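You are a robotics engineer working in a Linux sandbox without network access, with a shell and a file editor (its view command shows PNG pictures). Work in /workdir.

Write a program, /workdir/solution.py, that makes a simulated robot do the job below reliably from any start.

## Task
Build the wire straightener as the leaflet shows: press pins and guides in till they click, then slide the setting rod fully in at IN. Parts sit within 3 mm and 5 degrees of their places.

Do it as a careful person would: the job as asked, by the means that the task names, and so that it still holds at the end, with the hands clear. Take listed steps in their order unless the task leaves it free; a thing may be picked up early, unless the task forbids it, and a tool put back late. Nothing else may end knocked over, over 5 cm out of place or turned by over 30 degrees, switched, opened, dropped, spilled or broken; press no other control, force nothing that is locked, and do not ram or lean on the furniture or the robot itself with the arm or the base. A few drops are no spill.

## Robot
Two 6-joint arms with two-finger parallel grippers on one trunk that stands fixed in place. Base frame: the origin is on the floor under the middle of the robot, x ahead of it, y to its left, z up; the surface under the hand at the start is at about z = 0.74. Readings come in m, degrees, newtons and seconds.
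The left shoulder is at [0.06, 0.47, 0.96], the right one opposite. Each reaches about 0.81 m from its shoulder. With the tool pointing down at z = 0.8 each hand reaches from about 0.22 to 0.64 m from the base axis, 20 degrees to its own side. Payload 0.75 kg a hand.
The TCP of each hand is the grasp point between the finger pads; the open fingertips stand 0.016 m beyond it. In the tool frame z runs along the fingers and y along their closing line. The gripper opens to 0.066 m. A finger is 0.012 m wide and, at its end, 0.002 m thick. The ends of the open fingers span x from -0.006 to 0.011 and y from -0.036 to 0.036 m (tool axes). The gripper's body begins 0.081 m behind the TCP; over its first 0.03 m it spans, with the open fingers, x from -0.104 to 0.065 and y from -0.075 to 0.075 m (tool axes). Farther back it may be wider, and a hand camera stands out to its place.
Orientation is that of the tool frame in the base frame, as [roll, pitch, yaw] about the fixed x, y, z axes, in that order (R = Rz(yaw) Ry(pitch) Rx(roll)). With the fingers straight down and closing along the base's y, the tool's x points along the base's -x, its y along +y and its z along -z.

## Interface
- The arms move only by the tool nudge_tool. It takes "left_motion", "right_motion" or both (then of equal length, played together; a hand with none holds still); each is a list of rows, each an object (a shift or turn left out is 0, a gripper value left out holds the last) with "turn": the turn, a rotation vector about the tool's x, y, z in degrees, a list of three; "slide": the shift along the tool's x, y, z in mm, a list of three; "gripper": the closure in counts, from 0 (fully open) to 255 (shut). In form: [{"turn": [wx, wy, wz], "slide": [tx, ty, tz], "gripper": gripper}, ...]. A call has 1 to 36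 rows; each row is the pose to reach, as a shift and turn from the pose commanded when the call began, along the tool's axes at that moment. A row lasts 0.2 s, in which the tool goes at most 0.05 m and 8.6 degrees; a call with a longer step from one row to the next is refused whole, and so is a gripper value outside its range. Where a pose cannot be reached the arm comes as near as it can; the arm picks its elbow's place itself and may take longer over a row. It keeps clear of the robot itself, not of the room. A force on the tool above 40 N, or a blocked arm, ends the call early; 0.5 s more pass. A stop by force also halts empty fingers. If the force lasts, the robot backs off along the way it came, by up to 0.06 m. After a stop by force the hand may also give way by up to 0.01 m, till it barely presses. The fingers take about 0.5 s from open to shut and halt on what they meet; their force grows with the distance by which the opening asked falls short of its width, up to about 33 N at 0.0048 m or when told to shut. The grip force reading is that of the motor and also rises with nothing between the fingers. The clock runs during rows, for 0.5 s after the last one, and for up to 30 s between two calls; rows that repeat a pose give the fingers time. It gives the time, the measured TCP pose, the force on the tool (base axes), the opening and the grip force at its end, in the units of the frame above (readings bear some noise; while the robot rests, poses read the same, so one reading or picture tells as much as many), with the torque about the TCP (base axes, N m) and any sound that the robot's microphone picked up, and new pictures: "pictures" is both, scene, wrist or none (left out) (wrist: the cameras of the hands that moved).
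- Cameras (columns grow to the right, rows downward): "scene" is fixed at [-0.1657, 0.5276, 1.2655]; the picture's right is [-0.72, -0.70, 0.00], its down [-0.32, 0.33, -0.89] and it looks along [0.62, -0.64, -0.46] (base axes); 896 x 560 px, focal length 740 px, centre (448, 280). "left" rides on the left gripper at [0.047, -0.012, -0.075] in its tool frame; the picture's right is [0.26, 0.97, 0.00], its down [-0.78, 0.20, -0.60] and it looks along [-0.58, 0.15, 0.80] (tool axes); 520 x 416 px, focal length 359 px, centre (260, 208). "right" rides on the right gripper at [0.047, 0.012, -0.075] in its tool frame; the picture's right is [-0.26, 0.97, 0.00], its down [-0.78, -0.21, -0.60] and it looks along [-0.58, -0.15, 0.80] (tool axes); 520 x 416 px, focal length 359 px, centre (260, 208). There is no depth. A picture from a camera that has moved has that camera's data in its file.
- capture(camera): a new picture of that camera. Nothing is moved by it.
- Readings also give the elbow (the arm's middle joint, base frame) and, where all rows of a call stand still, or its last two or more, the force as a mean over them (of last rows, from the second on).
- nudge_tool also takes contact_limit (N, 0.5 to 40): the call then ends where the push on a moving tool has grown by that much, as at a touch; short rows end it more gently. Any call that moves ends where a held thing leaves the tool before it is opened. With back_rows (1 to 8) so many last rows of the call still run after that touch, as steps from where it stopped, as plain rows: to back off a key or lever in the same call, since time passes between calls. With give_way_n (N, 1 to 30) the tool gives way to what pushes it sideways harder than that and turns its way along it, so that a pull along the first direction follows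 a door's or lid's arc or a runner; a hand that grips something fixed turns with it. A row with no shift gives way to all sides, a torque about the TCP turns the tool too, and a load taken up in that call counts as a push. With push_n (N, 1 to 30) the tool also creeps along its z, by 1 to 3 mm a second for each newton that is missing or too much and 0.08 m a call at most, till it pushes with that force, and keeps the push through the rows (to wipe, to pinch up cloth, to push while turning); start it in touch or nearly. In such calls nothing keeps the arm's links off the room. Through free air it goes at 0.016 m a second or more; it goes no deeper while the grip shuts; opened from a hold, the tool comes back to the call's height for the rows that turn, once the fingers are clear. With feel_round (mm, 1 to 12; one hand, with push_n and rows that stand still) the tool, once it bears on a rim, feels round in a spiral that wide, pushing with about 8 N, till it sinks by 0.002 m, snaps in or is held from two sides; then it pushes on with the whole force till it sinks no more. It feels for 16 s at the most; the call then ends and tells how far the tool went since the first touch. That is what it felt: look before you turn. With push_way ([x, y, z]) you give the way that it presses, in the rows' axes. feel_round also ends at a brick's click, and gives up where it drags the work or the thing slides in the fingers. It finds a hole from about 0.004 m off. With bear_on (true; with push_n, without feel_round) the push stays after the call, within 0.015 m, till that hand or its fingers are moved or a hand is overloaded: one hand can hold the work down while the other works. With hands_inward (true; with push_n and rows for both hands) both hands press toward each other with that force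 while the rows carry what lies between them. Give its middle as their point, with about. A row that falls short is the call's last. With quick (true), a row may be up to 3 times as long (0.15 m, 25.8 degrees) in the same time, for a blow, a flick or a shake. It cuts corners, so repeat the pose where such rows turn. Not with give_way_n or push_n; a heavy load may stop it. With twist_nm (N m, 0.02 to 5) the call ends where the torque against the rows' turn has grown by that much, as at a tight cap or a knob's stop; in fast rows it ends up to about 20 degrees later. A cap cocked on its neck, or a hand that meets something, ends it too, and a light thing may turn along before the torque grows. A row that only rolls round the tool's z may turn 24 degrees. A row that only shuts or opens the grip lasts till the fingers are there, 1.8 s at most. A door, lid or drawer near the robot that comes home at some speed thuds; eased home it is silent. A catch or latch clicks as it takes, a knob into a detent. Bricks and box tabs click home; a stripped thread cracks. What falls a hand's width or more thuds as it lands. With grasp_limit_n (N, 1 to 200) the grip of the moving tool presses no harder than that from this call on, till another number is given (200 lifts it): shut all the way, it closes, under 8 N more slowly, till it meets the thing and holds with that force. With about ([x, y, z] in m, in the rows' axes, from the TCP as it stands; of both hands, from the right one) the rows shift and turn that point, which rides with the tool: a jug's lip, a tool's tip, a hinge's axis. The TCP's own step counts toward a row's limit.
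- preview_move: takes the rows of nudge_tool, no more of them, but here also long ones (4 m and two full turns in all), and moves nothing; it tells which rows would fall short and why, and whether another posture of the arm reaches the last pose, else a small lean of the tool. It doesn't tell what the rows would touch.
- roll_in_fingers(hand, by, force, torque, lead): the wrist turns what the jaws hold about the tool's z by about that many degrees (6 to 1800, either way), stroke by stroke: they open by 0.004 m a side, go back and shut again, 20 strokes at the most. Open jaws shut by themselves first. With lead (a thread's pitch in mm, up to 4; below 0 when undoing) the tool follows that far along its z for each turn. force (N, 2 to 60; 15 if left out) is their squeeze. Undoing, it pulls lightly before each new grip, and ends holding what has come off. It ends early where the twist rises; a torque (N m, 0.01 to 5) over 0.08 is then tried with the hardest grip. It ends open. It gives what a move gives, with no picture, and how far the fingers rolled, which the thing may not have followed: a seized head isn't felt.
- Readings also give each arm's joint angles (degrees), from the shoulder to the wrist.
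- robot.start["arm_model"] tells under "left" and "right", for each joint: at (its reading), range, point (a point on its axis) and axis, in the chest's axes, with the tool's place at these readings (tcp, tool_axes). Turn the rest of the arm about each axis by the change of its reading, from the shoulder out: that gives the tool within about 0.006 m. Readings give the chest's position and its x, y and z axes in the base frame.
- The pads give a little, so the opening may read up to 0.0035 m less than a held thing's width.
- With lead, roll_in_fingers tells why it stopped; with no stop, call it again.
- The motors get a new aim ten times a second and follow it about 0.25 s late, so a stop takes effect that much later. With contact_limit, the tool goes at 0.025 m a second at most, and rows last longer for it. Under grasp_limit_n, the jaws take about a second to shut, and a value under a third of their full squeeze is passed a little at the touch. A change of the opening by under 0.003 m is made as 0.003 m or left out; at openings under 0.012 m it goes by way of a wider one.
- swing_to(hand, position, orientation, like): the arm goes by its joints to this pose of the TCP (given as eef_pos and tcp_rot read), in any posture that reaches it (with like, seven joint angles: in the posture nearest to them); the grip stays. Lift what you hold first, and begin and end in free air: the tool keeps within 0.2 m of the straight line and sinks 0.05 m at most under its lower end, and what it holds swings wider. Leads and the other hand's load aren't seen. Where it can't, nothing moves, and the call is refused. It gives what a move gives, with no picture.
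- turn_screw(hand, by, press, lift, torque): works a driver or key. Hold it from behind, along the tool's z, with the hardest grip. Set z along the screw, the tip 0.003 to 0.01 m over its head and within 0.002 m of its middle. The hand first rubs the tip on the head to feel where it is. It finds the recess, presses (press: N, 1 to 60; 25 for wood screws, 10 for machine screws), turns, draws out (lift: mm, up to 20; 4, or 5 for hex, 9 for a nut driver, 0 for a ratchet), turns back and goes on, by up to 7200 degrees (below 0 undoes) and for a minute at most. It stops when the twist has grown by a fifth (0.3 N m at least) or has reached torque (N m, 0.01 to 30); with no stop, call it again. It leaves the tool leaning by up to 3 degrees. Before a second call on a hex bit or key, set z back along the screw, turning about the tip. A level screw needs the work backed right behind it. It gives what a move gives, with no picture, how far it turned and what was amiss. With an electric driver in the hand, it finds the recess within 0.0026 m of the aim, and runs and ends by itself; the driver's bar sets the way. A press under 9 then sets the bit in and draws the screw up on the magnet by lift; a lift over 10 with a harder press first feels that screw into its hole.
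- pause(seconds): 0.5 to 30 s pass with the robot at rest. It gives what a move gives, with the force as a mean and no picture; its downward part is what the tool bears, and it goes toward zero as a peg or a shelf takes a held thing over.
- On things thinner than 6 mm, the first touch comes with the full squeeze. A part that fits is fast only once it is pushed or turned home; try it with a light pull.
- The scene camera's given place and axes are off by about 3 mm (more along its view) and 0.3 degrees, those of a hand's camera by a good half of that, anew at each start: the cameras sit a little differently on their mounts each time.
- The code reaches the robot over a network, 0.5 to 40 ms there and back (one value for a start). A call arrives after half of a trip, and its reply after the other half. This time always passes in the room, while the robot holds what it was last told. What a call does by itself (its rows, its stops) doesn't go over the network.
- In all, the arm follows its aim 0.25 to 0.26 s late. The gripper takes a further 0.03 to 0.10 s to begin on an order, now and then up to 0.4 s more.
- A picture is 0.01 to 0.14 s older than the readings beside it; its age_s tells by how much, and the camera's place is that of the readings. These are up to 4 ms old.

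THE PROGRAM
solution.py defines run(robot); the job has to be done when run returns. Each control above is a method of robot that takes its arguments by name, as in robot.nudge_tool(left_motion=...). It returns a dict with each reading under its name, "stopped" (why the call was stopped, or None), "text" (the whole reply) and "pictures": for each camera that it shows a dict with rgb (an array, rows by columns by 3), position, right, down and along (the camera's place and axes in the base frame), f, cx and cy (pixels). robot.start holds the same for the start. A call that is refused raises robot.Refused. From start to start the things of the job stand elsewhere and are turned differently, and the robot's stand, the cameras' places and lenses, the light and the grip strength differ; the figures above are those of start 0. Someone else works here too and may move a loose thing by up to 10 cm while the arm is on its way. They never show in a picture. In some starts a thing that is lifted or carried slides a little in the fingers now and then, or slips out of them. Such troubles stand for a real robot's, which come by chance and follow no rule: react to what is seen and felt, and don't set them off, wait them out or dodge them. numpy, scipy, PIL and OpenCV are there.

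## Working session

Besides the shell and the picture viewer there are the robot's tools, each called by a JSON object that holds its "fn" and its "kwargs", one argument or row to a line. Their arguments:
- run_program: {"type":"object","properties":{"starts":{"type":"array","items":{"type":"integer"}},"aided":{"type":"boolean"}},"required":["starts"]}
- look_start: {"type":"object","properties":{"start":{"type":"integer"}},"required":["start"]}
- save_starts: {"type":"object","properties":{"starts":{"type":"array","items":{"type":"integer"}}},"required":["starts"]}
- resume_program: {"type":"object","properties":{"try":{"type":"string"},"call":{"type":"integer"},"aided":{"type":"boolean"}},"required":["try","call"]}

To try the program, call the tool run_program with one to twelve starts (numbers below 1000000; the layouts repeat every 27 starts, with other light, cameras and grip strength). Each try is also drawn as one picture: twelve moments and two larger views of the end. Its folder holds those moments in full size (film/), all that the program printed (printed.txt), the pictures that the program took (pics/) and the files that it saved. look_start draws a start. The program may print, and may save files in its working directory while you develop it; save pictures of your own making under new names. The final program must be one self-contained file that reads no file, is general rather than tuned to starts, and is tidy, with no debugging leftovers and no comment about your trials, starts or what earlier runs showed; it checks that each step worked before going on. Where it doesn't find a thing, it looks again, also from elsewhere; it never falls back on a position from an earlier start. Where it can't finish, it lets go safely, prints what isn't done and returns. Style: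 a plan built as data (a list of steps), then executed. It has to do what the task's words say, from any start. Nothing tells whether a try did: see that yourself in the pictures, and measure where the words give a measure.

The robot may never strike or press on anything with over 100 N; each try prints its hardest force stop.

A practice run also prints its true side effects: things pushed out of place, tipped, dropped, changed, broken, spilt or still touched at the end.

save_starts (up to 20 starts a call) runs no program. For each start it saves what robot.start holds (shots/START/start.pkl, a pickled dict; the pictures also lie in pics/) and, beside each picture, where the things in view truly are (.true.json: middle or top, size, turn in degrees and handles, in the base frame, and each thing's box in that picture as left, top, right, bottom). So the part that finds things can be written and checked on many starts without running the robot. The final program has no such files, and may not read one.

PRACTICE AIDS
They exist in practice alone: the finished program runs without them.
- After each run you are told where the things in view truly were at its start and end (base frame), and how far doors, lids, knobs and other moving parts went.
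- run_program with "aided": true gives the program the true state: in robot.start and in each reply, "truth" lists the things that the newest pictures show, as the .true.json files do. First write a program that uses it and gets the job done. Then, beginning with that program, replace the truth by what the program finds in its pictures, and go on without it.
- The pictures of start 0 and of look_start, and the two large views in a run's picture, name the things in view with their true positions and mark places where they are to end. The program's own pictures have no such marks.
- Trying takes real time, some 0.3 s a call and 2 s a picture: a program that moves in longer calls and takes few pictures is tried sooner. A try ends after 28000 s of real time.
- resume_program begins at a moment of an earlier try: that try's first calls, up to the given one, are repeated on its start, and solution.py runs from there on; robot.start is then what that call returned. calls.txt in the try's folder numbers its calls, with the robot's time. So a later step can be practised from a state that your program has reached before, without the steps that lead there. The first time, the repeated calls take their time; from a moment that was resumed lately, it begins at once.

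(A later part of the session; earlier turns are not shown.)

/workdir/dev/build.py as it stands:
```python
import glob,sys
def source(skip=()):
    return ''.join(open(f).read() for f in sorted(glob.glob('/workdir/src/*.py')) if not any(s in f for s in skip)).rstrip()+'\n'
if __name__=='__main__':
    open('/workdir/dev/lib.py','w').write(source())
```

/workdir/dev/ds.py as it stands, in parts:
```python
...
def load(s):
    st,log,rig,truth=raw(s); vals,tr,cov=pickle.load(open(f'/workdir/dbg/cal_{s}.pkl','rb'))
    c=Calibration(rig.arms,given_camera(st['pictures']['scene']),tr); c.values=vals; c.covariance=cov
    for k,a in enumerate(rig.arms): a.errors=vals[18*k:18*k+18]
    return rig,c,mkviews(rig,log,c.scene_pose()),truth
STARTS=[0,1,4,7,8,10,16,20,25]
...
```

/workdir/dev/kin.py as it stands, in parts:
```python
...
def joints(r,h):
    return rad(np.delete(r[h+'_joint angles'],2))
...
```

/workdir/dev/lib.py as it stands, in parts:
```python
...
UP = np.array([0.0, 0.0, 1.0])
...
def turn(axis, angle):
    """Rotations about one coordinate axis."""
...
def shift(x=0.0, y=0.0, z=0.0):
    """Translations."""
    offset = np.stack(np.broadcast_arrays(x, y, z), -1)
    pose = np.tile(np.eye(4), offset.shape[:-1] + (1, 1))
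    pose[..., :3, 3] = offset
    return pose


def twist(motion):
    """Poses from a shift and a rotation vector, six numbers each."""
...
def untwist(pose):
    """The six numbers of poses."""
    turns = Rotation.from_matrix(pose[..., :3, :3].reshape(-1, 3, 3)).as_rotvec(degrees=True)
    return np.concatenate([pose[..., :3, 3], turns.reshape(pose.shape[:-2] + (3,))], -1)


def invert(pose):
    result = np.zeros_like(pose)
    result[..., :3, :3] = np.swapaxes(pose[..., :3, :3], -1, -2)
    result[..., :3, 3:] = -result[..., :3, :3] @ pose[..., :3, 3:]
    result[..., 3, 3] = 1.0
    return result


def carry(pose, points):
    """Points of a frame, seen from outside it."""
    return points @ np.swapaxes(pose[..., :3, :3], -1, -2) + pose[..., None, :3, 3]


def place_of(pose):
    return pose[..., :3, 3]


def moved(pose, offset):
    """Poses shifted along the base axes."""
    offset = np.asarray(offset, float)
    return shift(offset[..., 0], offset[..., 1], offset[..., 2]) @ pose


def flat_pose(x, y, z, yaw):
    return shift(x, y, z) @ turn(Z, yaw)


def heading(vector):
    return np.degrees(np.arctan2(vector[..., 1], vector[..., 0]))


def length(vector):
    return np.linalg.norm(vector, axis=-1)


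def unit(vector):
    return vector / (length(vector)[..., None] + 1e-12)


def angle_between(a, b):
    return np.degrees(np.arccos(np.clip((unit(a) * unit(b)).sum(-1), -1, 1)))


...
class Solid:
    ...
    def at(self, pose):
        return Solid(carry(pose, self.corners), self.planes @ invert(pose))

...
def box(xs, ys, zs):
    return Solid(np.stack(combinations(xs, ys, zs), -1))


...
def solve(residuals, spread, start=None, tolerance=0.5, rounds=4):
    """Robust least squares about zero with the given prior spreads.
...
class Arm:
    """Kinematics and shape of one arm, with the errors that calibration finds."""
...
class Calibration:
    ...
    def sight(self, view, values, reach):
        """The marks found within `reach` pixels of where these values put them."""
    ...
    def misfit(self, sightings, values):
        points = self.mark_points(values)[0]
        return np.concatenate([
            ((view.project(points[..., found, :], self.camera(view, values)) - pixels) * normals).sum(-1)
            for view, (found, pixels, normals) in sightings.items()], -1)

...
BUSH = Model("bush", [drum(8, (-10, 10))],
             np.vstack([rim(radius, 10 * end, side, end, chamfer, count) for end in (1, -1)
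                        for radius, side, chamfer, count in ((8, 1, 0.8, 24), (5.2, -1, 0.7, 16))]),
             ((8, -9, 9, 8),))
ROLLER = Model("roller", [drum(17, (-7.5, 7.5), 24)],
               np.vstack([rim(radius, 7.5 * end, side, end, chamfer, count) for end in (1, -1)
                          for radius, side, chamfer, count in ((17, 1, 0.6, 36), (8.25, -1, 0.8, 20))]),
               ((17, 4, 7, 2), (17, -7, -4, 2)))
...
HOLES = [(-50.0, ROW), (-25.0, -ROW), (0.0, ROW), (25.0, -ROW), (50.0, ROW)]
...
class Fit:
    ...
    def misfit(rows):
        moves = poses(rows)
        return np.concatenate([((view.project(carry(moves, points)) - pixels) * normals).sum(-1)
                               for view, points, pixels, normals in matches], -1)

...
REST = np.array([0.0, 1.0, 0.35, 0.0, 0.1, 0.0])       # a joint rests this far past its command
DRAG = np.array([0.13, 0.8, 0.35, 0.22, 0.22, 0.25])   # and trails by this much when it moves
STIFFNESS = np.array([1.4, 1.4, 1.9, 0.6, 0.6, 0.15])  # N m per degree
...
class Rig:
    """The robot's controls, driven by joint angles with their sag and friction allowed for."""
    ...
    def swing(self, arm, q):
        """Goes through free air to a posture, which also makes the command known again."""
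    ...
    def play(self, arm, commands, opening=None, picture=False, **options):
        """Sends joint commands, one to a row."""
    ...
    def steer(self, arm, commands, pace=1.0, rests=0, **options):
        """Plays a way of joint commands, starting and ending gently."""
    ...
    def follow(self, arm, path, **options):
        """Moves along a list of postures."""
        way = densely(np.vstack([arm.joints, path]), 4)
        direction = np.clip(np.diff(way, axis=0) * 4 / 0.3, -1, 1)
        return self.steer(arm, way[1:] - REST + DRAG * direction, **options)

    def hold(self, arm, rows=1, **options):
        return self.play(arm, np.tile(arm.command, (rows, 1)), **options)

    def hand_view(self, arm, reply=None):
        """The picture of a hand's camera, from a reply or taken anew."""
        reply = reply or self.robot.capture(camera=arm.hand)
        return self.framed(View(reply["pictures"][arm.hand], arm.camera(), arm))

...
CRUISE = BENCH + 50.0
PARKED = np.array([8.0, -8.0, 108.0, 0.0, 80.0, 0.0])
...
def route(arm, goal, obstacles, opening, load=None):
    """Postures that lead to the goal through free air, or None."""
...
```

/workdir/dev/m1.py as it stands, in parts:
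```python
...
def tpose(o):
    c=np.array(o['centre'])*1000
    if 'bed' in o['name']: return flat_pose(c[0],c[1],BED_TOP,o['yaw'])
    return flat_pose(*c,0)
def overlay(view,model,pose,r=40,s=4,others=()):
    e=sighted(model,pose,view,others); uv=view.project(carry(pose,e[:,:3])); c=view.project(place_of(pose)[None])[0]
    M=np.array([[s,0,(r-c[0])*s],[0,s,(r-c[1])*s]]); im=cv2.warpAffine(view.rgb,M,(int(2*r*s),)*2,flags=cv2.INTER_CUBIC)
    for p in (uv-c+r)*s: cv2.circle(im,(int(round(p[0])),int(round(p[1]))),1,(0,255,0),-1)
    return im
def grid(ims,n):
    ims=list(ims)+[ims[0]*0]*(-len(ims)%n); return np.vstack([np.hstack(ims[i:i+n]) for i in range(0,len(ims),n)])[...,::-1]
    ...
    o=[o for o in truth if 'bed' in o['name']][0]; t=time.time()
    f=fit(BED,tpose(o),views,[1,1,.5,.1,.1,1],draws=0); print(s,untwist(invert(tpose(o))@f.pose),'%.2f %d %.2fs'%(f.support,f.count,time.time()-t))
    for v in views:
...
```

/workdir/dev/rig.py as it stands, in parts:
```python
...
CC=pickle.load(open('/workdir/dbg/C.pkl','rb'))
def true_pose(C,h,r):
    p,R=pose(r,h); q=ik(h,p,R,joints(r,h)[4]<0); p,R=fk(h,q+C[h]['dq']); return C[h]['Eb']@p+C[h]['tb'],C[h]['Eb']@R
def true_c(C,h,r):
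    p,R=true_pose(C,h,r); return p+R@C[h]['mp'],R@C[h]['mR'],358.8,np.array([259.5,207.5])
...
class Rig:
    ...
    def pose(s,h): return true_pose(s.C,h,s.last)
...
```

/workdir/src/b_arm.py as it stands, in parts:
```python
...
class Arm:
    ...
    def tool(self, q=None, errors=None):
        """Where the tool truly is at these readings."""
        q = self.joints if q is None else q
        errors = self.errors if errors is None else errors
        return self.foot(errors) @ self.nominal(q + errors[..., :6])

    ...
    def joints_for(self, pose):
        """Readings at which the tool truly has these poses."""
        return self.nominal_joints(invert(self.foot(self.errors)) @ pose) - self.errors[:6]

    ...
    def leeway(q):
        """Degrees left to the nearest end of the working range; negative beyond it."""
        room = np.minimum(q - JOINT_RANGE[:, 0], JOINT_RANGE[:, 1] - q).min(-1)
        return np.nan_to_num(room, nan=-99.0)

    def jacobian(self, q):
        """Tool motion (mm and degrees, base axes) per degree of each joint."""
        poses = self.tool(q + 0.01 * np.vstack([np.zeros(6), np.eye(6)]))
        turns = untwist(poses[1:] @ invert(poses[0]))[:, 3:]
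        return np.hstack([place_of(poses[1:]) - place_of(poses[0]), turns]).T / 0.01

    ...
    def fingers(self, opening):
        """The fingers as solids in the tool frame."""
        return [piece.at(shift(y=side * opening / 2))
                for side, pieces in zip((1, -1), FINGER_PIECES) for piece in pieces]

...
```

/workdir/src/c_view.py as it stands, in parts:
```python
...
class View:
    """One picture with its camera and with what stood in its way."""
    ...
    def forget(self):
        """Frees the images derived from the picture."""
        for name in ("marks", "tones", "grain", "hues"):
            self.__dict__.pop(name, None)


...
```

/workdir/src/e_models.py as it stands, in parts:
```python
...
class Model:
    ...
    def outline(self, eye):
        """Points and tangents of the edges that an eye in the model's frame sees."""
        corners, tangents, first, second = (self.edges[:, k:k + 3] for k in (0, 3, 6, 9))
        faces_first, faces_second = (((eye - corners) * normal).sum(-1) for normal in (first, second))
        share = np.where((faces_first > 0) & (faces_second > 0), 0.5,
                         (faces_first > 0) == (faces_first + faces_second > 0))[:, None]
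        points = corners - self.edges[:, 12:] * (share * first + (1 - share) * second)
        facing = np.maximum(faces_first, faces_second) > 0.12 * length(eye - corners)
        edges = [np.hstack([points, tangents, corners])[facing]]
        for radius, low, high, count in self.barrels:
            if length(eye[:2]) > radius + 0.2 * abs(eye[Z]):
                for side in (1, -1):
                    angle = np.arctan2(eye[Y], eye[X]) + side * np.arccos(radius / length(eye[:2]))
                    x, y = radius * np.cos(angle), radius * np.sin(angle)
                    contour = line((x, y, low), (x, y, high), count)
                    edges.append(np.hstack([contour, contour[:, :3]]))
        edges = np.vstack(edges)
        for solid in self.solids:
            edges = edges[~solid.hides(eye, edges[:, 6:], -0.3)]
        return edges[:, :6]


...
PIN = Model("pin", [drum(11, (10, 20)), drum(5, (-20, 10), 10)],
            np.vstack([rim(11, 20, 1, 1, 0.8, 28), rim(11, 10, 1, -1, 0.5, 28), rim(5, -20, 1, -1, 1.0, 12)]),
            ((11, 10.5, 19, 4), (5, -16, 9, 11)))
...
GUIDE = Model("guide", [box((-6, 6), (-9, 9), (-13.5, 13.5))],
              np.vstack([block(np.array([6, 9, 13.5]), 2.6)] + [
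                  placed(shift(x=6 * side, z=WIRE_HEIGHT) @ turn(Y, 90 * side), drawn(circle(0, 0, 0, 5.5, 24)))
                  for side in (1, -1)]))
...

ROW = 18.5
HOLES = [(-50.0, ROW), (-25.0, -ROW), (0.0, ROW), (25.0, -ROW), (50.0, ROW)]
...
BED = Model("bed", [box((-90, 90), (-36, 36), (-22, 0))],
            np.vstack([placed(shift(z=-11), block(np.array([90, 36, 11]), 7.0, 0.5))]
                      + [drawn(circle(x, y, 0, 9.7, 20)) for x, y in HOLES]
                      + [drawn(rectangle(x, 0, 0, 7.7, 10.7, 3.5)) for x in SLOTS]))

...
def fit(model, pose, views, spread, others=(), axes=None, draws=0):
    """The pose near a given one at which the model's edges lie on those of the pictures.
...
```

View /workdir/dbg/a.png

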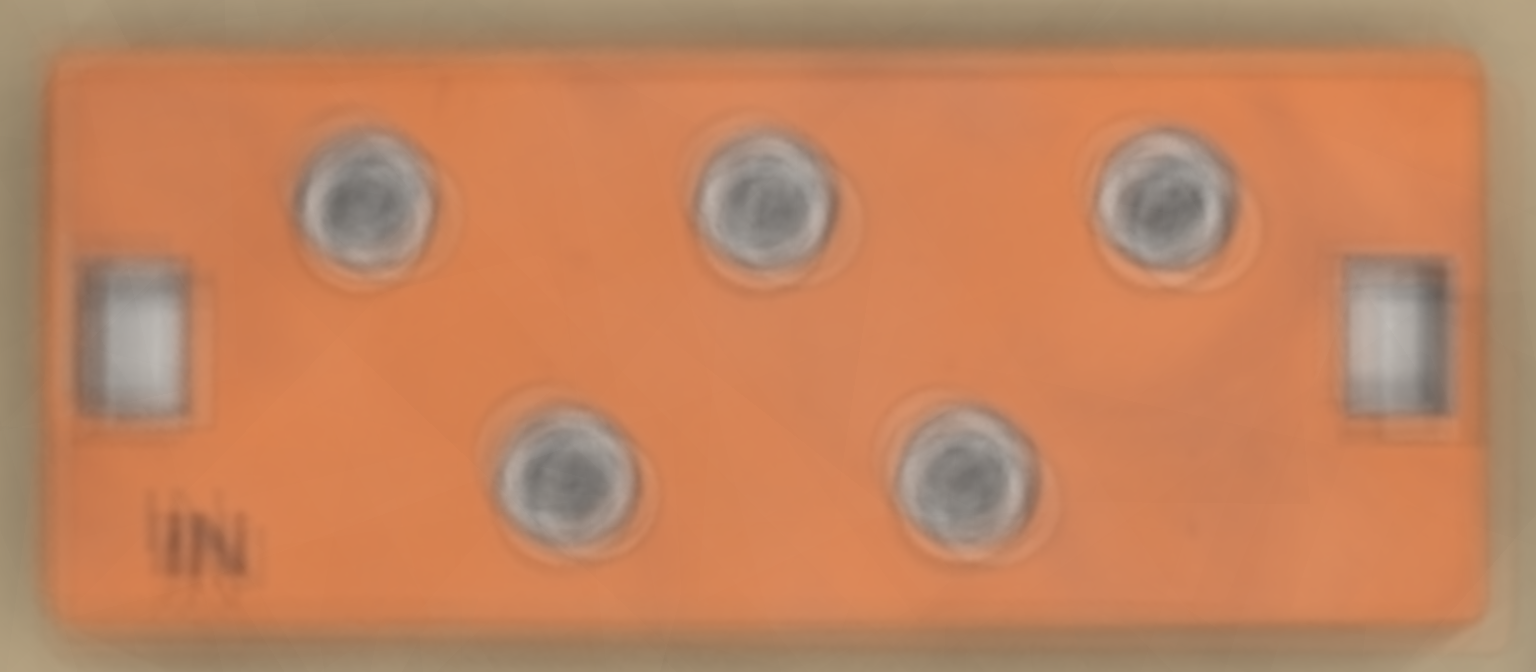

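```bash
cd /workdir/dev; export OMP_NUM_THREADS=1 OPENBLAS_NUM_THREADS=1; cat > m2.py <<'E'
from m1 import *
import sys
for s in map(int,sys.argv[1:]):
    rig,c,views,truth=load(s); P=tpose([o for o in truth if 'bed' in o['name']][0]); print(s,c.values[36:]);print(c.values[:18]);print(c.values[18:36])
    for i,v in enumerate(views):
        f=fit(BED,P,[v],[4,4,.01,.01,.01,2],draws=600); sg=c.sight(v,c.values,2.5); m=c.misfit({v:sg},c.values)
        print(i,v.arm and v.arm.hand[0],place_of(f.pose)[:2]-place_of(P)[:2],'%.2f %d'%(f.support,f.count),'marks',sg[0][:240].sum(),sg[0][240:].sum(),'%.2f'%np.median(abs(m)) if len(m) else '',v.joints.round(0) if v.arm else '')
E
python3 m2.py 4
```

```text
4 [-0.3  -0.45  3.32 -0.05 -0.09  0.22 -1.53 -2.46 -0.02 -1.66  0.29  0.03]
[-0.33  0.14 -0.04  2.01 -1.22 -5.04 -0.06 -1.26  1.73 -0.24 -0.09  0.29  0.56 -0.71 -2.88 -0.08 -0.2  -0.12]
[-0.5   0.27 -0.24  0.65  1.92  0.57  4.7  -2.78  1.93  0.23 -0.13  0.25 -0.29 -1.58  0.64 -0.1  -0.33 -0.22]
0 None [ 0.46 -4.8 ] 0.70 257 marks 161 145 0.09 
1 l [ 0.18 -5.51] 0.70 133 marks 222 0 0.08 [55. 33. 50.  0. 98. 55.]
2 r [ 1.53 -3.95] 0.91 30 marks 0 139 0.13 [41.  9. 85.  0. 86. 41.]
3 None [0. 0.] 0.00 0 marks 6 85 0.09 
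4 l [-0.97 -3.32] 0.86 15 marks 177 0 0.11 [ 29.  18. 100.  25.  79.  12.]
5 l [0. 0.] 0.00 0 marks 162 0 0.18 [ 11.  19. 110.  69.  47.  59.]
6 l [0. 0.] 0.00 0 marks 98 0 0.12 [ 28.  36.  72.  18.  41. 109.]
7 l [ 0.49 -5.3 ] 0.64 125 marks 104 0 0.14 [ 43.  55.  38. -10.  49. 157.]
8 l [ 2.39 -4.  ] 0.58 119 marks 9 32 0.21 [ 41.  58.  37.  15.  35. 148.]
9 l [ 0.6  -5.89] 0.67 208 marks 84 0 0.53 [ 31.  62.  28.  46.  76. 104.]
10 l [ 1.47 -4.03] 0.58 114 marks 178 11 0.12 [ 20.  58.  38.  49. 100.  56.]
11 l [0. 0.] 0.00 0 marks 162 0 0.09 [ 65.  44.  57. -25. 103. -36.]
12 l [ 0.88 -4.51] 0.61 93 marks 17 58 0.19 [ 72.  38.  72. -47.  59. -87.]
13 l [ 1.24 -4.53] 0.64 143 marks 0 81 0.13 [  56.   55.   43.  -25.   36. -151.]
14 r [0. 0.] 0.00 0 marks 0 137 0.16 [ 23.   9. 111.  14.  78.  12.]
15 r [0. 0.] 0.00 0 marks 0 120 0.11 [ 11.   5. 123.  52.  31.  61.]
16 r [0. 0.] 0.00 0 marks 0 29 0.20 [ 20.  27.  86.   9.  33. 124.]
17 r [ 0.31 -4.46] 0.54 105 marks 0 46 0.13 [ 42.  46.  59. -27.  47. 161.]
18 r [ 0.58 -4.8 ] 0.54 169 marks 45 4 0.30 [ 40.  41.  70.  -2.  23. 152.]
19 r [ 0.95 -3.98] 0.62 193 marks 0 68 0.49 [ 24.  56.  36.  39.  85. 102.]
20 r [ 1.05 -4.52] 0.65 65 marks 0 123 0.14 [ 25.  54.  37.  24. 106.  67.]
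21 r [ 1.05 -3.87] 0.66 61 marks 0 77 0.11 [ 21.  39.  75.  39. 100.  30.]
22 r [ 0.68 -4.22] 0.65 113 marks 31 51 0.20 [ 65.  47.  52. -25. 106. -37.]
23 r [ 0.7  -4.93] 0.57 154 marks 113 0 0.09 [ 56.  51.  46. -38.  70. -95.]
```

```bash
cd /workdir/dev; export OMP_NUM_THREADS=1 OPENBLAS_NUM_THREADS=1; sed -i 's/^ROW = 18.5/ROW = 17.4/; s/circle(x, y, 0, 9.7, 20)/circle(x, y, 0, 8.9, 20)/; s/rectangle(x, 0, 0, 7.7, 10.7, 3.5)/rectangle(x, 0, 0, 7.0, 10.0, 3.5)/' ../src/e_models.py; python3 build.py; sed -i 's/\[1,1,.5,.1,.1,1\],draws=0/[4,4,.5,.1,.1,1],draws=400/' m1.py; python3 m1.py
```

```text
0 [ 0.81  1.17 -0.48  0.04  0.03 -0.22] 0.78 2331 0.70s
1 [-0.92 -2.66  0.32 -0.08 -0.1   0.46] 0.82 2056 0.57s
4 [-1.57 -4.78  0.09  0.16  0.05  0.15] 0.77 2120 0.48s
7 [ 4.21 -3.84 -0.03 -0.09  0.03 -0.21] 0.81 2004 0.97s
8 [-2.69  1.3  -0.48 -0.15  0.04  0.03] 0.77 2379 1.72s
10 [-3.09  3.25 -0.24  0.08 -0.02 -0.16] 0.80 1890 1.35s
16 [-0.55 -2.87 -0.46  0.19 -0.01 -0.08] 0.77 2360 1.39s
20 [ 1.3  -1.62 -0.39  0.1   0.05  0.05] 0.77 2550 1.69s
25 [ 0.92  0.62  0.01  0.11 -0.07 -0.46] 0.77 2180 1.70s
```

View /workdir/dbg/a.png

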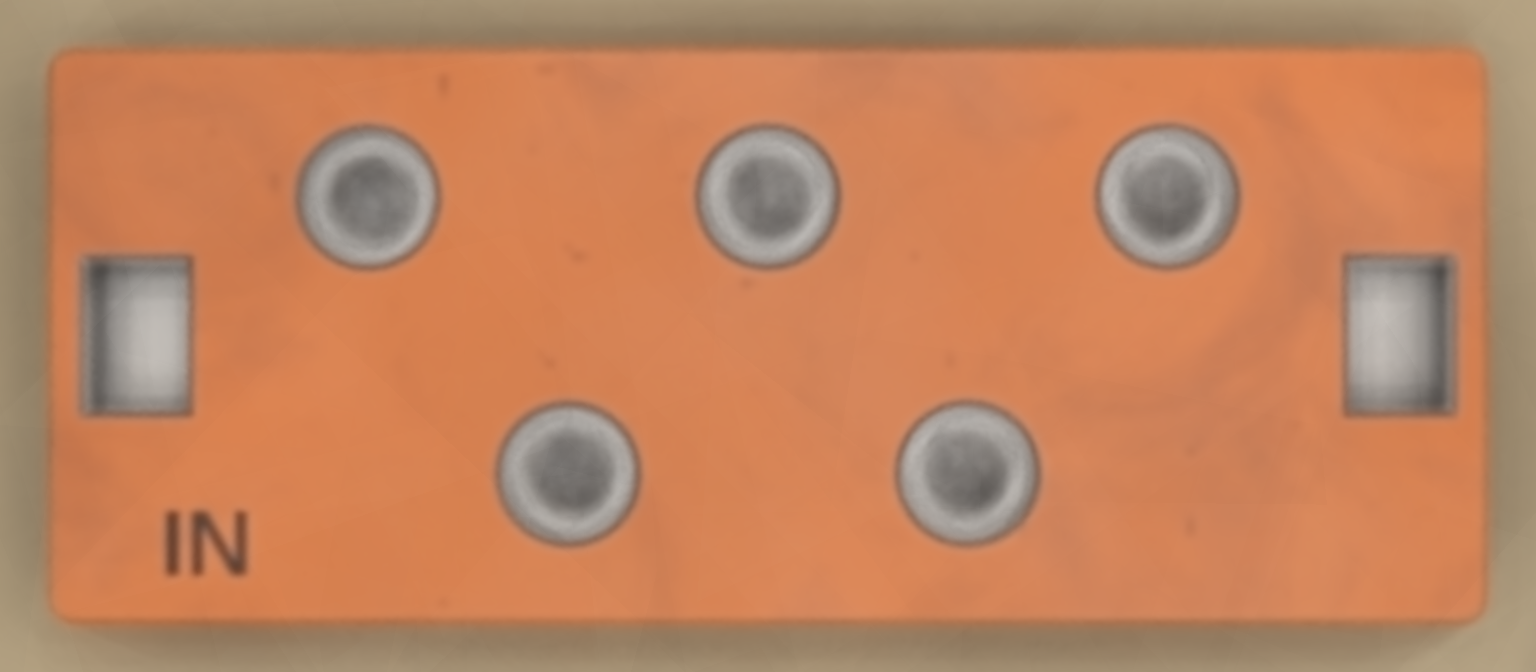

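```bash
cd /workdir/dev; export OMP_NUM_THREADS=1 OPENBLAS_NUM_THREADS=1; sed -i 's/^ROW = 17.4/ROW = 17.25/; s/circle(x, y, 0, 8.9, 20)/circle(x, y, 0, 9.0, 20)/; s/rectangle(x, 0, 0, 7.0, 10.0, 3.5)/rectangle(x, 0, 0, 7.1, 10.1, 3.5)/' ../src/e_models.py; python3 build.py; cat > m3.py <<'E'
from m1 import *
import sys
A=[];B=[]
for s in STARTS:
    rig,c,views,truth=load(s); P=tpose([o for o in truth if 'bed' in o['name']][0]); P=fit(BED,P,views[4::2],[4,4,.01,.01,.01,1],draws=300).pose
    D=[]
    for i,v in enumerate(views):
        f=fit(BED,P,[v],[2,2,.01,.01,.01,1],draws=0)
        if f.count>100 and f.support>.6 and v.arm: D.append(place_of(f.pose)[:2]-place_of(P)[:2])
        if v.arm:
            sg=c.sight(v,c.values,3)
            if sg[0].sum()>60:
                k=18*(v.arm.hand=='right')
                def g(r):
                    V=np.tile(c.values,(len(r),1)); V[:,k:k+6]+=r; return c.misfit({v:sg},V)
                x,_,res=solve(g,[.05]*6,tolerance=.3)
                J=v.arm.jacobian(v.joints); tool=v.arm.tool(v.joints)
                grav=[np.cross(J[3:,j],tool[:3,:3]@[-10,0,100])[2]/100 for j in (3,4,5)]
                A.append(np.r_[x,np.median(abs(g(np.zeros((1,6))))),np.median(abs(res))]);B.append(np.r_[grav,v.joints])
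    print(s,len(D),'scatter',np.std(D,0),'max',abs(np.array(D)).max())
A=np.array(A);B=np.array(B); print(A[:,:6].std(0)*10,A[:,6:].mean(0)); print(np.corrcoef(A[:,:6].T,B.T)[:6,6:])
E
python3 m3.py
```

```text
0 9 scatter [0.16 0.21] max 0.4943067628787112
1 8 scatter [0.22 0.25] max 0.5868998885932797
4 11 scatter [0.18 0.46] max 0.8978288630730304
7 9 scatter [0.22 0.14] max 0.4551961522664669
8 9 scatter [0.21 0.18] max 0.5445920824734003
10 8 scatter [0.18 0.31] max 0.6348384046859437
16 10 scatter [0.27 0.26] max 0.5538404197184263
20 11 scatter [0.32 0.32] max 0.7777177436519196
25 9 scatter [0.38 0.13] max 0.686155465273032
[0.15 0.23 0.16 0.21 0.21 0.25] [0.14 0.08]
[[ 0.13 -0.06 -0.16 -0.16 -0.17  0.19  0.09 -0.14 -0.11]
 [ 0.12  0.12 -0.11 -0.21 -0.1   0.12  0.02 -0.03  0.03]
 [-0.01 -0.11  0.07  0.07  0.12 -0.2   0.12  0.21  0.07]
 [-0.15 -0.12  0.07  0.07  0.14 -0.18 -0.04  0.09  0.06]
 [-0.14 -0.23  0.04  0.14  0.23 -0.25 -0.08 -0.06  0.03]
 [ 0.03 -0.11  0.   -0.06  0.23 -0.24  0.04  0.07  0.14]]
```

```bash
cd /workdir; cat > dev/x0.py <<'E'
from m1 import *
import ds
PAD=np.array([3.,0,10])
class X:
    def __init__(s,robot):
        key=robot.start['left_eef_pos']
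        s.n=[k for k in STARTS if np.allclose(pickle.load(open(f'/workdir/shots/{k}/start.pkl','rb'))['left_eef_pos'],key,atol=6e-4)][0]
        r0,s.c,s.views,s.truth=load(s.n); s.rig=Rig(robot); s.log=open('log.txt','w'); s.k=0
        for a,b in zip(s.rig.arms,r0.arms): a.errors=b.errors
        P=tpose([o for o in s.truth if 'bed' in o['name']][0]); s.bed=fit(BED,P,s.views,[4,4,.01,.01,.01,1],draws=300).pose; s.off=place_of(s.bed)-place_of(P)
        s.obst=[box((0,1200),(-1200,1200),(600,CRUISE))]; s.L,s.R=s.rig.arms; s.pics=[]
        for v in s.views: v.forget()
    def p(s,*a): print(*a,file=s.log,flush=True)
    def start(s):
        for a in s.rig.arms: s.rig.swing(a,PARKED)
    def find(s,model,pose):
        f=fit(model,moved(pose,s.off),s.views,[1.5,1.5,.01,.01,.01,3],draws=200); s.p('found',model.name,place_of(f.pose),f.support); return f.pose
    def go(s,a,T,**k):
        q=a.joints_for(T); assert a.leeway(q)>0,q
        s.rig.follow(a,route(a,q,s.obst,a.opening),**k)
    def line(s,a,T,pace=.25,**k):
        A=a.tool(); d=untwist(invert(A)@T); P=A@twist(np.linspace(0,1,5)[1:,None]*d)
        return s.rig.follow(a,a.joints_for(P),pace=pace,**k)
    def tool_at(s,a,p,tilt,az=None):
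        az=heading(p-a.shoulder) if az is None else az
        return shift(*p)@turn(Z,az)@turn(Y,180-tilt)@shift(*-PAD)
    def settle(s,a,T,pt,tol=.5,n=8):
        for i in range(n):
            e=carry(T,pt[None])[0]-carry(a.tool(),pt[None])[0]; s.p('  settle',e)
            if length(e[:2])<tol and abs(e[2])<1: break
            dq=a.joints_for(T)-a.joints; now=a.joints-a.command-REST
            edge=-DRAG*np.sign(dq); same=now*edge>0
            step=np.where(same,dq,dq+now-.7*edge); step[abs(dq)<[.03,.04,.1,.1,.1,.5]]=0
            s.rig.play(a,(a.command+step)[None])
    def grip(s,a,w):
        r=s.rig.hold(a,1,opening=w); r=s.rig.hold(a,1); s.p('grip',w,a.opening,r[a.hand+'_finger_force']); return r
    def shot(s,a,tag):
        v=s.rig.hand_view(a); s.pics.append((tag,a.hand,a.joints.copy(),a.opening,v.rgb)); return v
    def inhand(s,a,model,H,spread=(2,.3,2,.7,5,.7)):
        v=s.shot(a,'hand'); T=a.tool(); f=fit(model,T@H,[v],spread,axes=T,draws=600); H2=invert(T)@f.pose
        s.p('in hand',model.name,'shift',place_of(H2)-place_of(H),'turn',untwist(H2@invert(H))[3:],'%.2f %d'%(f.support,f.count))
        cv2.imwrite('h%02d.png'%s.k,overlay(v,model,f.pose,110,2)[...,::-1]); s.k+=1; return H2
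    def push(s,a,F,pt):
        J=a.jacobian(a.joints); r=(carry(a.tool(),pt[None])[0]-place_of(a.tool()))/1000
        return (J[:3].T@F*180/np.pi/1000+J[3:].T@np.cross(r,F))/STIFFNESS
    def state(s,a,pt,ref,tag):
        r=s.rig.reply; snd=[l for l in r['text'].split('\n') if not any(l.startswith(k) for k in('left','right','time','chest'))]
        s.p(tag,'at',carry(a.tool(),pt[None])[0]-ref,'F',np.array(r[a.hand+'_ft_force']),'dq',a.joints-a.command,'w %.1f'%a.opening,snd or '')
    def save(s): pickle.dump(s.pics,open('pics.pkl','wb'))
E
cat > solution.py <<'E'
import sys; sys.path.insert(0,'/workdir/dev')
from x0 import *
def trial(x,a,model,P,h,bottom,entry,hole,width,offs,tilt=30):
    P=x.find(model,P); tgt=carry(x.bed,np.array([[*hole,entry]]))[0]
    T=x.tool_at(a,place_of(P)+h*UP,tilt); x.rig.hold(a,1,opening=width+14)
    x.go(a,moved(T,[0,0,60])); x.shot(a,'pre'); x.line(a,T); x.settle(a,T,PAD,1.0)
    x.grip(a,0); H=invert(a.tool())@P; x.line(a,moved(T,[0,0,60]),rests=1); H=x.inhand(a,model,H)
    pt=carry(H,np.array([[0,0,bottom]]))[0]
    G=x.tool_at(a,tgt,tilt); ax=(G@H)[:3,2]; G=twist(np.r_[0,0,0,np.degrees(np.cross(ax,UP))])@G; G=moved(G,tgt-carry(G,pt[None])[0])
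    x.go(a,moved(G,[0,0,45])); x.line(a,moved(G,[0,0,12]),rests=1); x.shot(a,'hover')
    for o in offs:
        x.p('--- offset',o); G2=moved(G,[*o,0]); x.line(a,moved(G2,[0,0,3])); x.settle(a,moved(G2,[0,0,3]),pt)
        x.line(a,moved(G2,[0,0,-6]),pace=.05); x.state(a,pt,tgt,'down'); c0=a.command.copy()
        for F in(3,6):
            x.rig.steer(a,c0+x.push(a,-F*UP,pt),pace=.2); x.state(a,pt,tgt,'push%d'%F)
        if o is not offs[-1]:
            x.line(a,moved(G,[0,0,12]),rests=1); H=x.inhand(a,model,H); pt=carry(H,np.array([[0,0,bottom]]))[0]; G=moved(G,tgt-carry(G,pt[None])[0])
    return G,pt,tgt
def away(x,a,w):
    x.rig.steer(a,a.joints-REST); x.grip(a,w); x.line(a,moved(a.tool(),[0,0,60]),rests=1); x.shot(a,'after')
def run(robot):
    x=X(robot); x.start(); a=x.L
    try:
        trial(x,a,BUSH,shift(466,165,766),7,-10,0,HOLES[1],16,[(0,0),(1,0),(0,1.5),(-2,0),(0,-2.5),(0,0.0)]); away(x,a,26)
        trial(x,a,ROLLER,shift(436,227,763.5),3,-7.5,16,HOLES[1],34,[(0,0),(1.5,0),(0,-2.5),(0,0.0)])
    finally: x.save()
    a=x.L; c=a.tool(); x.line(a,moved(c,[0,0,-12]),pace=.1); x.state(a,PAD,place_of(x.bed),'roller down'); away(x,a,44); x.save()
E
```

```text
(no output)
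```

{"fn": "run_program", "kwargs": {
  "starts": [25],
  "aided": true
}}

```text
start 25: the program crashed; ended at 97 s after 81 calls; force stops 0; side effects: none; picture: runs/009_start25/film.png
truly, at the start (base frame, m): orange straightener bed middle [0.551, 0.039, 0.751], turned -80.0 degrees; long bronze bush middle [0.314, 0.097, 0.75], turned 81.0 degrees; white grooved roller middle [0.348, 0.151, 0.755], turned -120.0 degrees; long bronze bush middle [0.466, 0.165, 0.766], turned -164.0 degrees; white grooved roller middle [0.652, 0.112, 0.747], turned 3.0 degrees; long bronze bush middle [0.499, -0.114, 0.75], turned 2.0 degrees; white grooved roller middle [0.311, 0.319, 0.747], turned -69.0 degrees; long bronze bush middle [0.63, -0.047, 0.75], turned 68.0 degrees; white grooved roller middle [0.342, 0.242, 0.757], turned 121.0 degrees; long bronze bush middle [0.685, 0.311, 0.75], turned -125.0 degrees; white grooved roller middle [0.436, 0.227, 0.763], turned -28.0 degrees; red-handled setting rod middle [0.394, 0.043, 0.77], turned 180.0 degrees; steel axle pin middle [0.32, -0.06, 0.749], turned 119.0 degrees; steel axle pin middle [0.328, -0.19, 0.749], turned -99.0 degrees; steel axle pin middle [0.475, -0.156, 0.764], turned 46.0 degrees; steel axle pin middle [0.467, -0.221, 0.764], turned -82.0 degrees
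truly, at the end (base frame, m): orange straightener bed middle [0.551, 0.039, 0.751], turned -80.0 degrees; long bronze bush middle [0.314, 0.097, 0.75], turned 81.0 degrees; white grooved roller middle [0.348, 0.151, 0.755], turned -120.0 degrees; long bronze bush middle [0.53, 0.06, 0.768], turned -171.0 degrees; white grooved roller middle [0.652, 0.112, 0.747], turned 3.0 degrees; long bronze bush middle [0.499, -0.114, 0.75], turned 2.0 degrees; white grooved roller middle [0.311, 0.319, 0.747], turned -69.0 degrees; long bronze bush middle [0.63, -0.047, 0.75], turned 68.0 degrees; white grooved roller middle [0.342, 0.242, 0.757], turned 121.0 degrees; long bronze bush middle [0.685, 0.311, 0.75], turned -125.0 degrees; white grooved roller middle [0.436, 0.227, 0.763], turned -28.0 degrees; red-handled setting rod middle [0.394, 0.043, 0.77], turned 180.0 degrees; steel axle pin middle [0.32, -0.06, 0.749], turned 119.0 degrees; steel axle pin middle [0.328, -0.19, 0.749], turned -99.0 degrees; steel axle pin middle [0.475, -0.156, 0.764], turned 46.0 degrees; steel axle pin middle [0.467, -0.221, 0.764], turned -82.0 degrees
Traceback (most recent call last):
  File "solution.py", line 25, in run
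    trial(x,a,ROLLER,shift(436,227,763.5),3,-7.5,16,HOLES[1],34,[(0,0),(1.5,0),(0,-2.5),(0,0.0)])
    ~~~~~^^^^^^^^^^^^^^^^^^^^^^^^^^^^^^^^^^^^^^^^^^^^^^^^^^^^^^^^^^^^^^^^^^^^^^^^^^^^^^^^^^^^^^^^
  File "solution.py", line 6, in trial
    x.go(a,moved(T,[0,0,60])); x.shot(a,'pre'); x.line(a,T); x.settle(a,T,PAD,1.0)
    ~~~~^^^^^^^^^^^^^^^^^^^^^
  File "/workdir/dev/x0.py", line 19, in go
    q=a.joints_for(T); assert a.leeway(q)>0,q
                              ^^^^^^^^^^^^^
AssertionError: [ 32.87  16.88 120.43  -1.87  13.54   4.66]
```

```bash
cd /workdir/runs; cat 009_start25/log.txt | cut -c1-200 | awk '/settle/{n++; last=$0; next} {if(n) print n" x"last; n=0; print}'
```

```text
found bush [466.47 165.09 766.  ] 0.7726818193481432
2 x  settle [-0.25 -0.16  0.54]
grip 0 15.0 26.6
in hand bush shift [-0.49  0.36  2.25] turn [-0.14  4.64  0.09] 0.77 47
--- offset (0, 0)
3 x  settle [ 0.25 -0.07  0.61]
down at [ 0.96  0.45 -5.  ] F [-3.2  3.7  3.6] dq [-0.08  0.28  0.32 -0.04  0.3  -0.22] w 15.0 
push3 at [ 1.83 -0.19 -5.46] F [-2.4  2.9 13. ] dq [-0.13 -0.93 -0.28  0.38 -0.73 -0.43] w 15.0 
push6 at [ 1.88 -0.01 -6.99] F [-2.8  2.8 21.1] dq [-0.1  -2.04 -1.08  0.15 -1.13 -0.35] w 15.0 
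in hand bush shift [-1.28 -0.01 -1.06] turn [-0.23 -3.36  0.15] 0.78 47
--- offset (1, 0)
8 x  settle [0.4  0.21 0.37]
down at [ 1.65 -0.33 -4.91] F [-4.7  3.4  3.8] dq [-0.06  0.32  0.08  0.38  0.63 -0.29] w 15.0 
push3 at [ 2.51 -0.22 -5.07] F [-1.6  1.3 15.1] dq [-0.   -1.   -0.38 -0.4  -0.39  0.37] w 15.0 
push6 at [ 2.73 -0.37 -6.16] F [-1.8  1.1 21.5] dq [-0.01 -2.21 -0.94 -0.27 -1.26  0.3 ] w 15.0 
in hand bush shift [-0.37 -0.03 -0.65] turn [-0.12  2.38  0.08] 0.80 45
--- offset (0, 1.5)
6 x  settle [0.13 0.08 0.65]
down at [ 1.47  1.34 -1.8 ] F [-0.6  2.3  5.9] dq [-0.03 -0.11  0.57 -0.28 -0.    0.12] w 15.0 
push3 at [ 1.48  0.16 -5.21] F [-2.1  2.  12.6] dq [-0.05 -0.9  -0.39  0.64 -0.68 -0.77] w 15.0 
push6 at [ 1.78  0.26 -5.51] F [-2.5  2.3 20.7] dq [-0.07 -2.18 -1.03  0.7  -1.29 -0.85] w 15.0 
in hand bush shift [-0.34  0.03 -0.02] turn [-0.01  0.99  0.01] 0.78 45
--- offset (-2, 0)
5 x  settle [-0.42  0.18  0.5 ]
down at [-0.65 -0.8  -1.35] F [-2.   1.6  4.9] dq [-0.   -0.14  0.6  -0.2  -0.14  0.32] w 15.0 
push3 at [ 0.41 -1.16 -2.15] F [-4.1  4.3 16.3] dq [-0.12 -1.22 -0.32  0.55 -0.68 -0.32] w 15.0 
push6 at [ 0.44 -0.56 -3.38] F [-1.9  1.3 22.9] dq [-0.09 -2.46 -0.89 -0.01 -1.31  0.79] w 15.0 
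in hand bush shift [-1.15 -0.06 -1.55] turn [ 0.23  2.43 -0.16] 0.69 45
--- offset (0, -2.5)
6 x  settle [ 0.15 -0.24  0.9 ]
down at [-0.46 -3.58 -1.15] F [-6.6  6.1  8.6] dq [ 0.07 -0.22  0.55  0.25  0.46 -0.27] w 15.0 
push3 at [ 1.09 -4.23 -1.42] F [-9.2  7.6 18.6] dq [ 0.01 -1.33 -0.36  0.45 -0.25 -0.45] w 15.0 
push6 at [ 1.18 -4.04 -4.13] F [ 2.5 -2.5 22.9] dq [ 0.09 -2.38 -0.96 -0.27 -1.15  0.61] w 15.0 
in hand bush shift [-1.46 -0.11 -2.48] turn [ 0.08 -3.14 -0.06] 0.71 44
--- offset (0, 0.0)
5 x  settle [-0.3  -0.25 -0.14]
down at [ 1.87 -0.76 -1.19] F [-2.9  3.2  7. ] dq [ 0.01 -0.1   0.29 -0.57  0.25  0.36] w 15.0 
push3 at [ 2.38 -0.91 -1.27] F [-7.9  6.6 18.4] dq [-0.06 -1.38 -0.33 -0.04 -0.47 -0.13] w 15.0 
push6 at [ 2.58 -0.51 -1.48] F [-4.7  5.1 28.3] dq [-0.12 -2.73 -0.88  0.24 -1.12 -0.53] w 15.0 
grip 26 25.8 0.0
found roller [436.98 226.47 763.5 ] 0.7821979454981067
```

```bash
cd /workdir/runs/009_start25; python3 - <<'E'
import cv2,numpy as np,pickle
P=pickle.load(open('pics.pkl','rb'))
a=np.hstack([cv2.imread('h%02d.png'%i) for i in (0,1,4,5)])
b=np.hstack([cv2.resize(p[4],(440,352))[...,::-1] for p in (P[0],P[1],P[2],P[-1])])
cv2.imwrite('/workdir/dbg/a.png',np.vstack([a,b]))
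E
```

```text
(no output)
```

View /workdir/dbg/a.png

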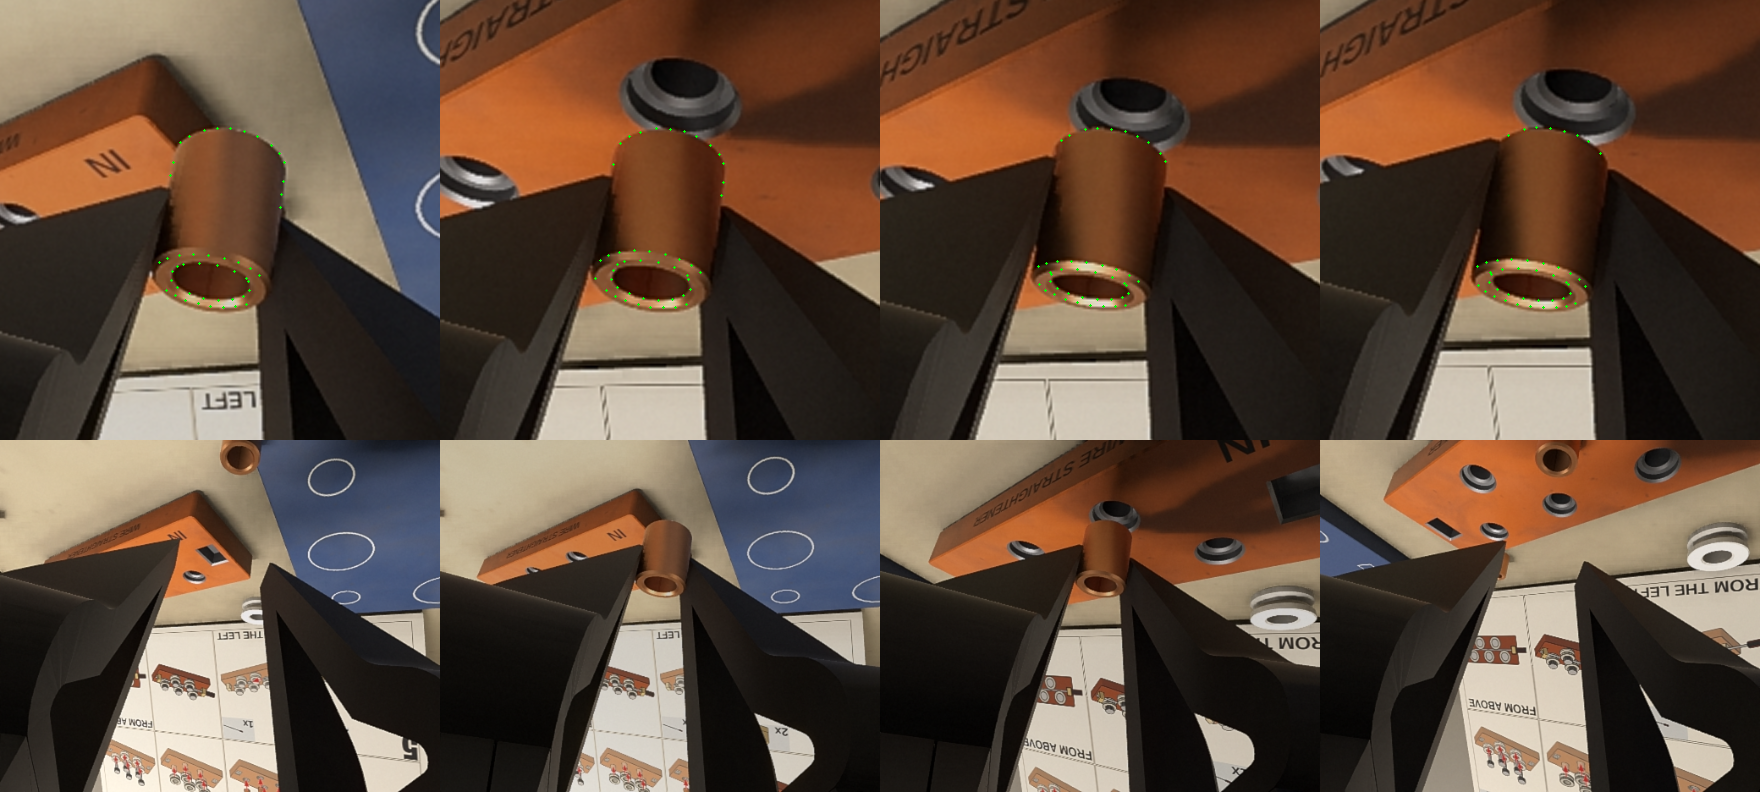

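```bash
cd /workdir; python3 - <<'E'
s=open('src/e_models.py').read()
a=s.index('        corners, tangents, first, second ='); b=s.index('        for radius, low, high, count in self.barrels')
s=s[:a]+'''        corners, tangents, first, second = (self.edges[:, k:k + 3] for k in (0, 3, 6, 9))
        chamfer, rays = self.edges[:, 12], unit(eye - corners)
        on_first, on_second = (rays * first).sum(-1), (rays * second).sum(-1)
        on_chamfer = 0.7 * (on_first + on_second)
        single = chamfer * on_chamfer < 0.004 * length(eye - corners)
        middle = np.where((on_first > 0) & (on_second > 0), 0.5, (on_first > 0) == (on_chamfer > 0))
        edges = []
        for share, chosen in ((middle[:, None], single & (np.maximum(on_first, on_second) > 0.12)),
                              (0.0, ~single), (1.0, ~single)):
            points = corners - chamfer[:, None] * (share * first + (1 - share) * second)
            edges.append(np.hstack([points, tangents, corners])[chosen])
'''+s[b:]
open('src/e_models.py','w').write(s)
E
python3 dev/build.py; cd dev; export OMP_NUM_THREADS=1 OPENBLAS_NUM_THREADS=1; cat > m4.py <<'E'
from m1 import *
import rig as R
def cviews(s,idx):
    n,L=pickle.load(open(f'/workdir/runs/007_start{s}/log.pkl','rb')); out=[]; st=pickle.load(open(f'/workdir/shots/{s}/start.pkl','rb'))
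    for i in idx:
        tag,qc,r=L[i]; c=R.true_c(R.CC[n],tag[1],r); P=shift(*(1000*c[0])); P[:3,:3]=c[1]
        v=View(r['pictures'][tag[1]],P); p,Rm=R.true_pose(R.CC[n],tag[1],r); T=shift(*(1000*p)); T[:3,:3]=Rm
        v.blockers=[f.at(T) for f in Arm(tag[1],st).fingers(66)]; out.append(v)
    return out,1000*L[idx[0]][0][2]
def lying(c,z,tilt): return [flat_pose(c[0],c[1],z,y)@turn(Y,tilt) for y in range(0,360,15)]
if __name__=='__main__':
  ims=[]
  for s,idx,model,mk in[(21,(22,25,28),BUSH,lambda c:[shift(*c)]),(21,(31,34,37),BUSH,lambda c:lying(c,748,90)),(21,(40,43,46),ROLLER,lambda c:[shift(*c)]),
     (21,(69,72,75),GUIDE,lambda c:lying(c,746,90)),(21,(78,81,84),PIN,lambda c:lying(c,749,79)),(6,(51,54,57,60,63,66),GUIDE,lambda c:lying(c,769.5,0))]:
    V,c=cviews(s,idx); f=max((fit(model,P,V,[2,2,.5,1,1,6],draws=200) for P in mk(c)),key=lambda f:f.support)
    print(model.name,place_of(f.pose),'tilt %.1f'%angle_between(f.pose[:3,2],UP),'%.2f'%f.support,f.count)
    for v in V:
        g=fit(model,f.pose,[v],[1,1,1,2,2,2]); d=place_of(g.pose)-place_of(f.pose); r=unit(place_of(f.pose)-v.eye)
        print('   depth %.2f side %.2f turn %.1f sup %.2f'%(d@r,length(d-(d@r)*r),angle_between(g.pose[:3,2],f.pose[:3,2]),g.support)); ims.append(overlay(v,model,f.pose,56,2.5))
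  cv2.imwrite('../dbg/a.png',grid(ims,7))
E
python3 m4.py
```

```text
bush [471.98 213.91 765.76] tilt 0.9 0.69 216
   depth 0.45 side 0.05 turn 0.7 sup 0.50
   depth 0.56 side 0.12 turn 1.1 sup 0.79
   depth 0.51 side 0.07 turn 0.3 sup 0.80
bush [443.11 102.3  748.16] tilt 90.6 0.44 188
   depth 0.65 side 0.36 turn 1.9 sup 0.47
   depth -0.06 side 0.14 turn 1.0 sup 0.40
   depth -0.17 side 0.13 turn 0.8 sup 0.45
roller [356.74 299.07 746.71] tilt 0.0 0.86 261
   depth 0.16 side 0.11 turn 0.3 sup 0.94
   depth -0.02 side 0.09 turn 0.2 sup 0.83
   depth -0.18 side 0.10 turn 0.3 sup 0.89
guide [ 486.11 -278.77  745.17] tilt 89.0 0.63 226
   depth 3.68 side 0.32 turn 0.9 sup 0.79
   depth 1.99 side 0.13 turn 3.1 sup 0.78
   depth 2.61 side 0.13 turn 1.0 sup 0.83
pin [ 306.53 -281.91  747.82] tilt 78.1 0.35 205
   depth 0.18 side 0.47 turn 2.3 sup 0.39
   depth -0.24 side 0.30 turn 1.1 sup 0.51
   depth -0.18 side 0.69 turn 2.7 sup 0.44
guide [ 608.4  -158.26  769.19] tilt 2.4 0.41 510
   depth -0.42 side 0.15 turn 0.9 sup 0.52
   depth 0.89 side 0.67 turn 1.6 sup 0.50
   depth 0.81 side 0.74 turn 2.6 sup 0.47
   depth -1.11 side 0.52 turn 2.0 sup 0.52
   depth 0.89 side 0.11 turn 1.5 sup 0.71
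   depth 0.49 side 0.43 turn 1.7 sup 0.48
```

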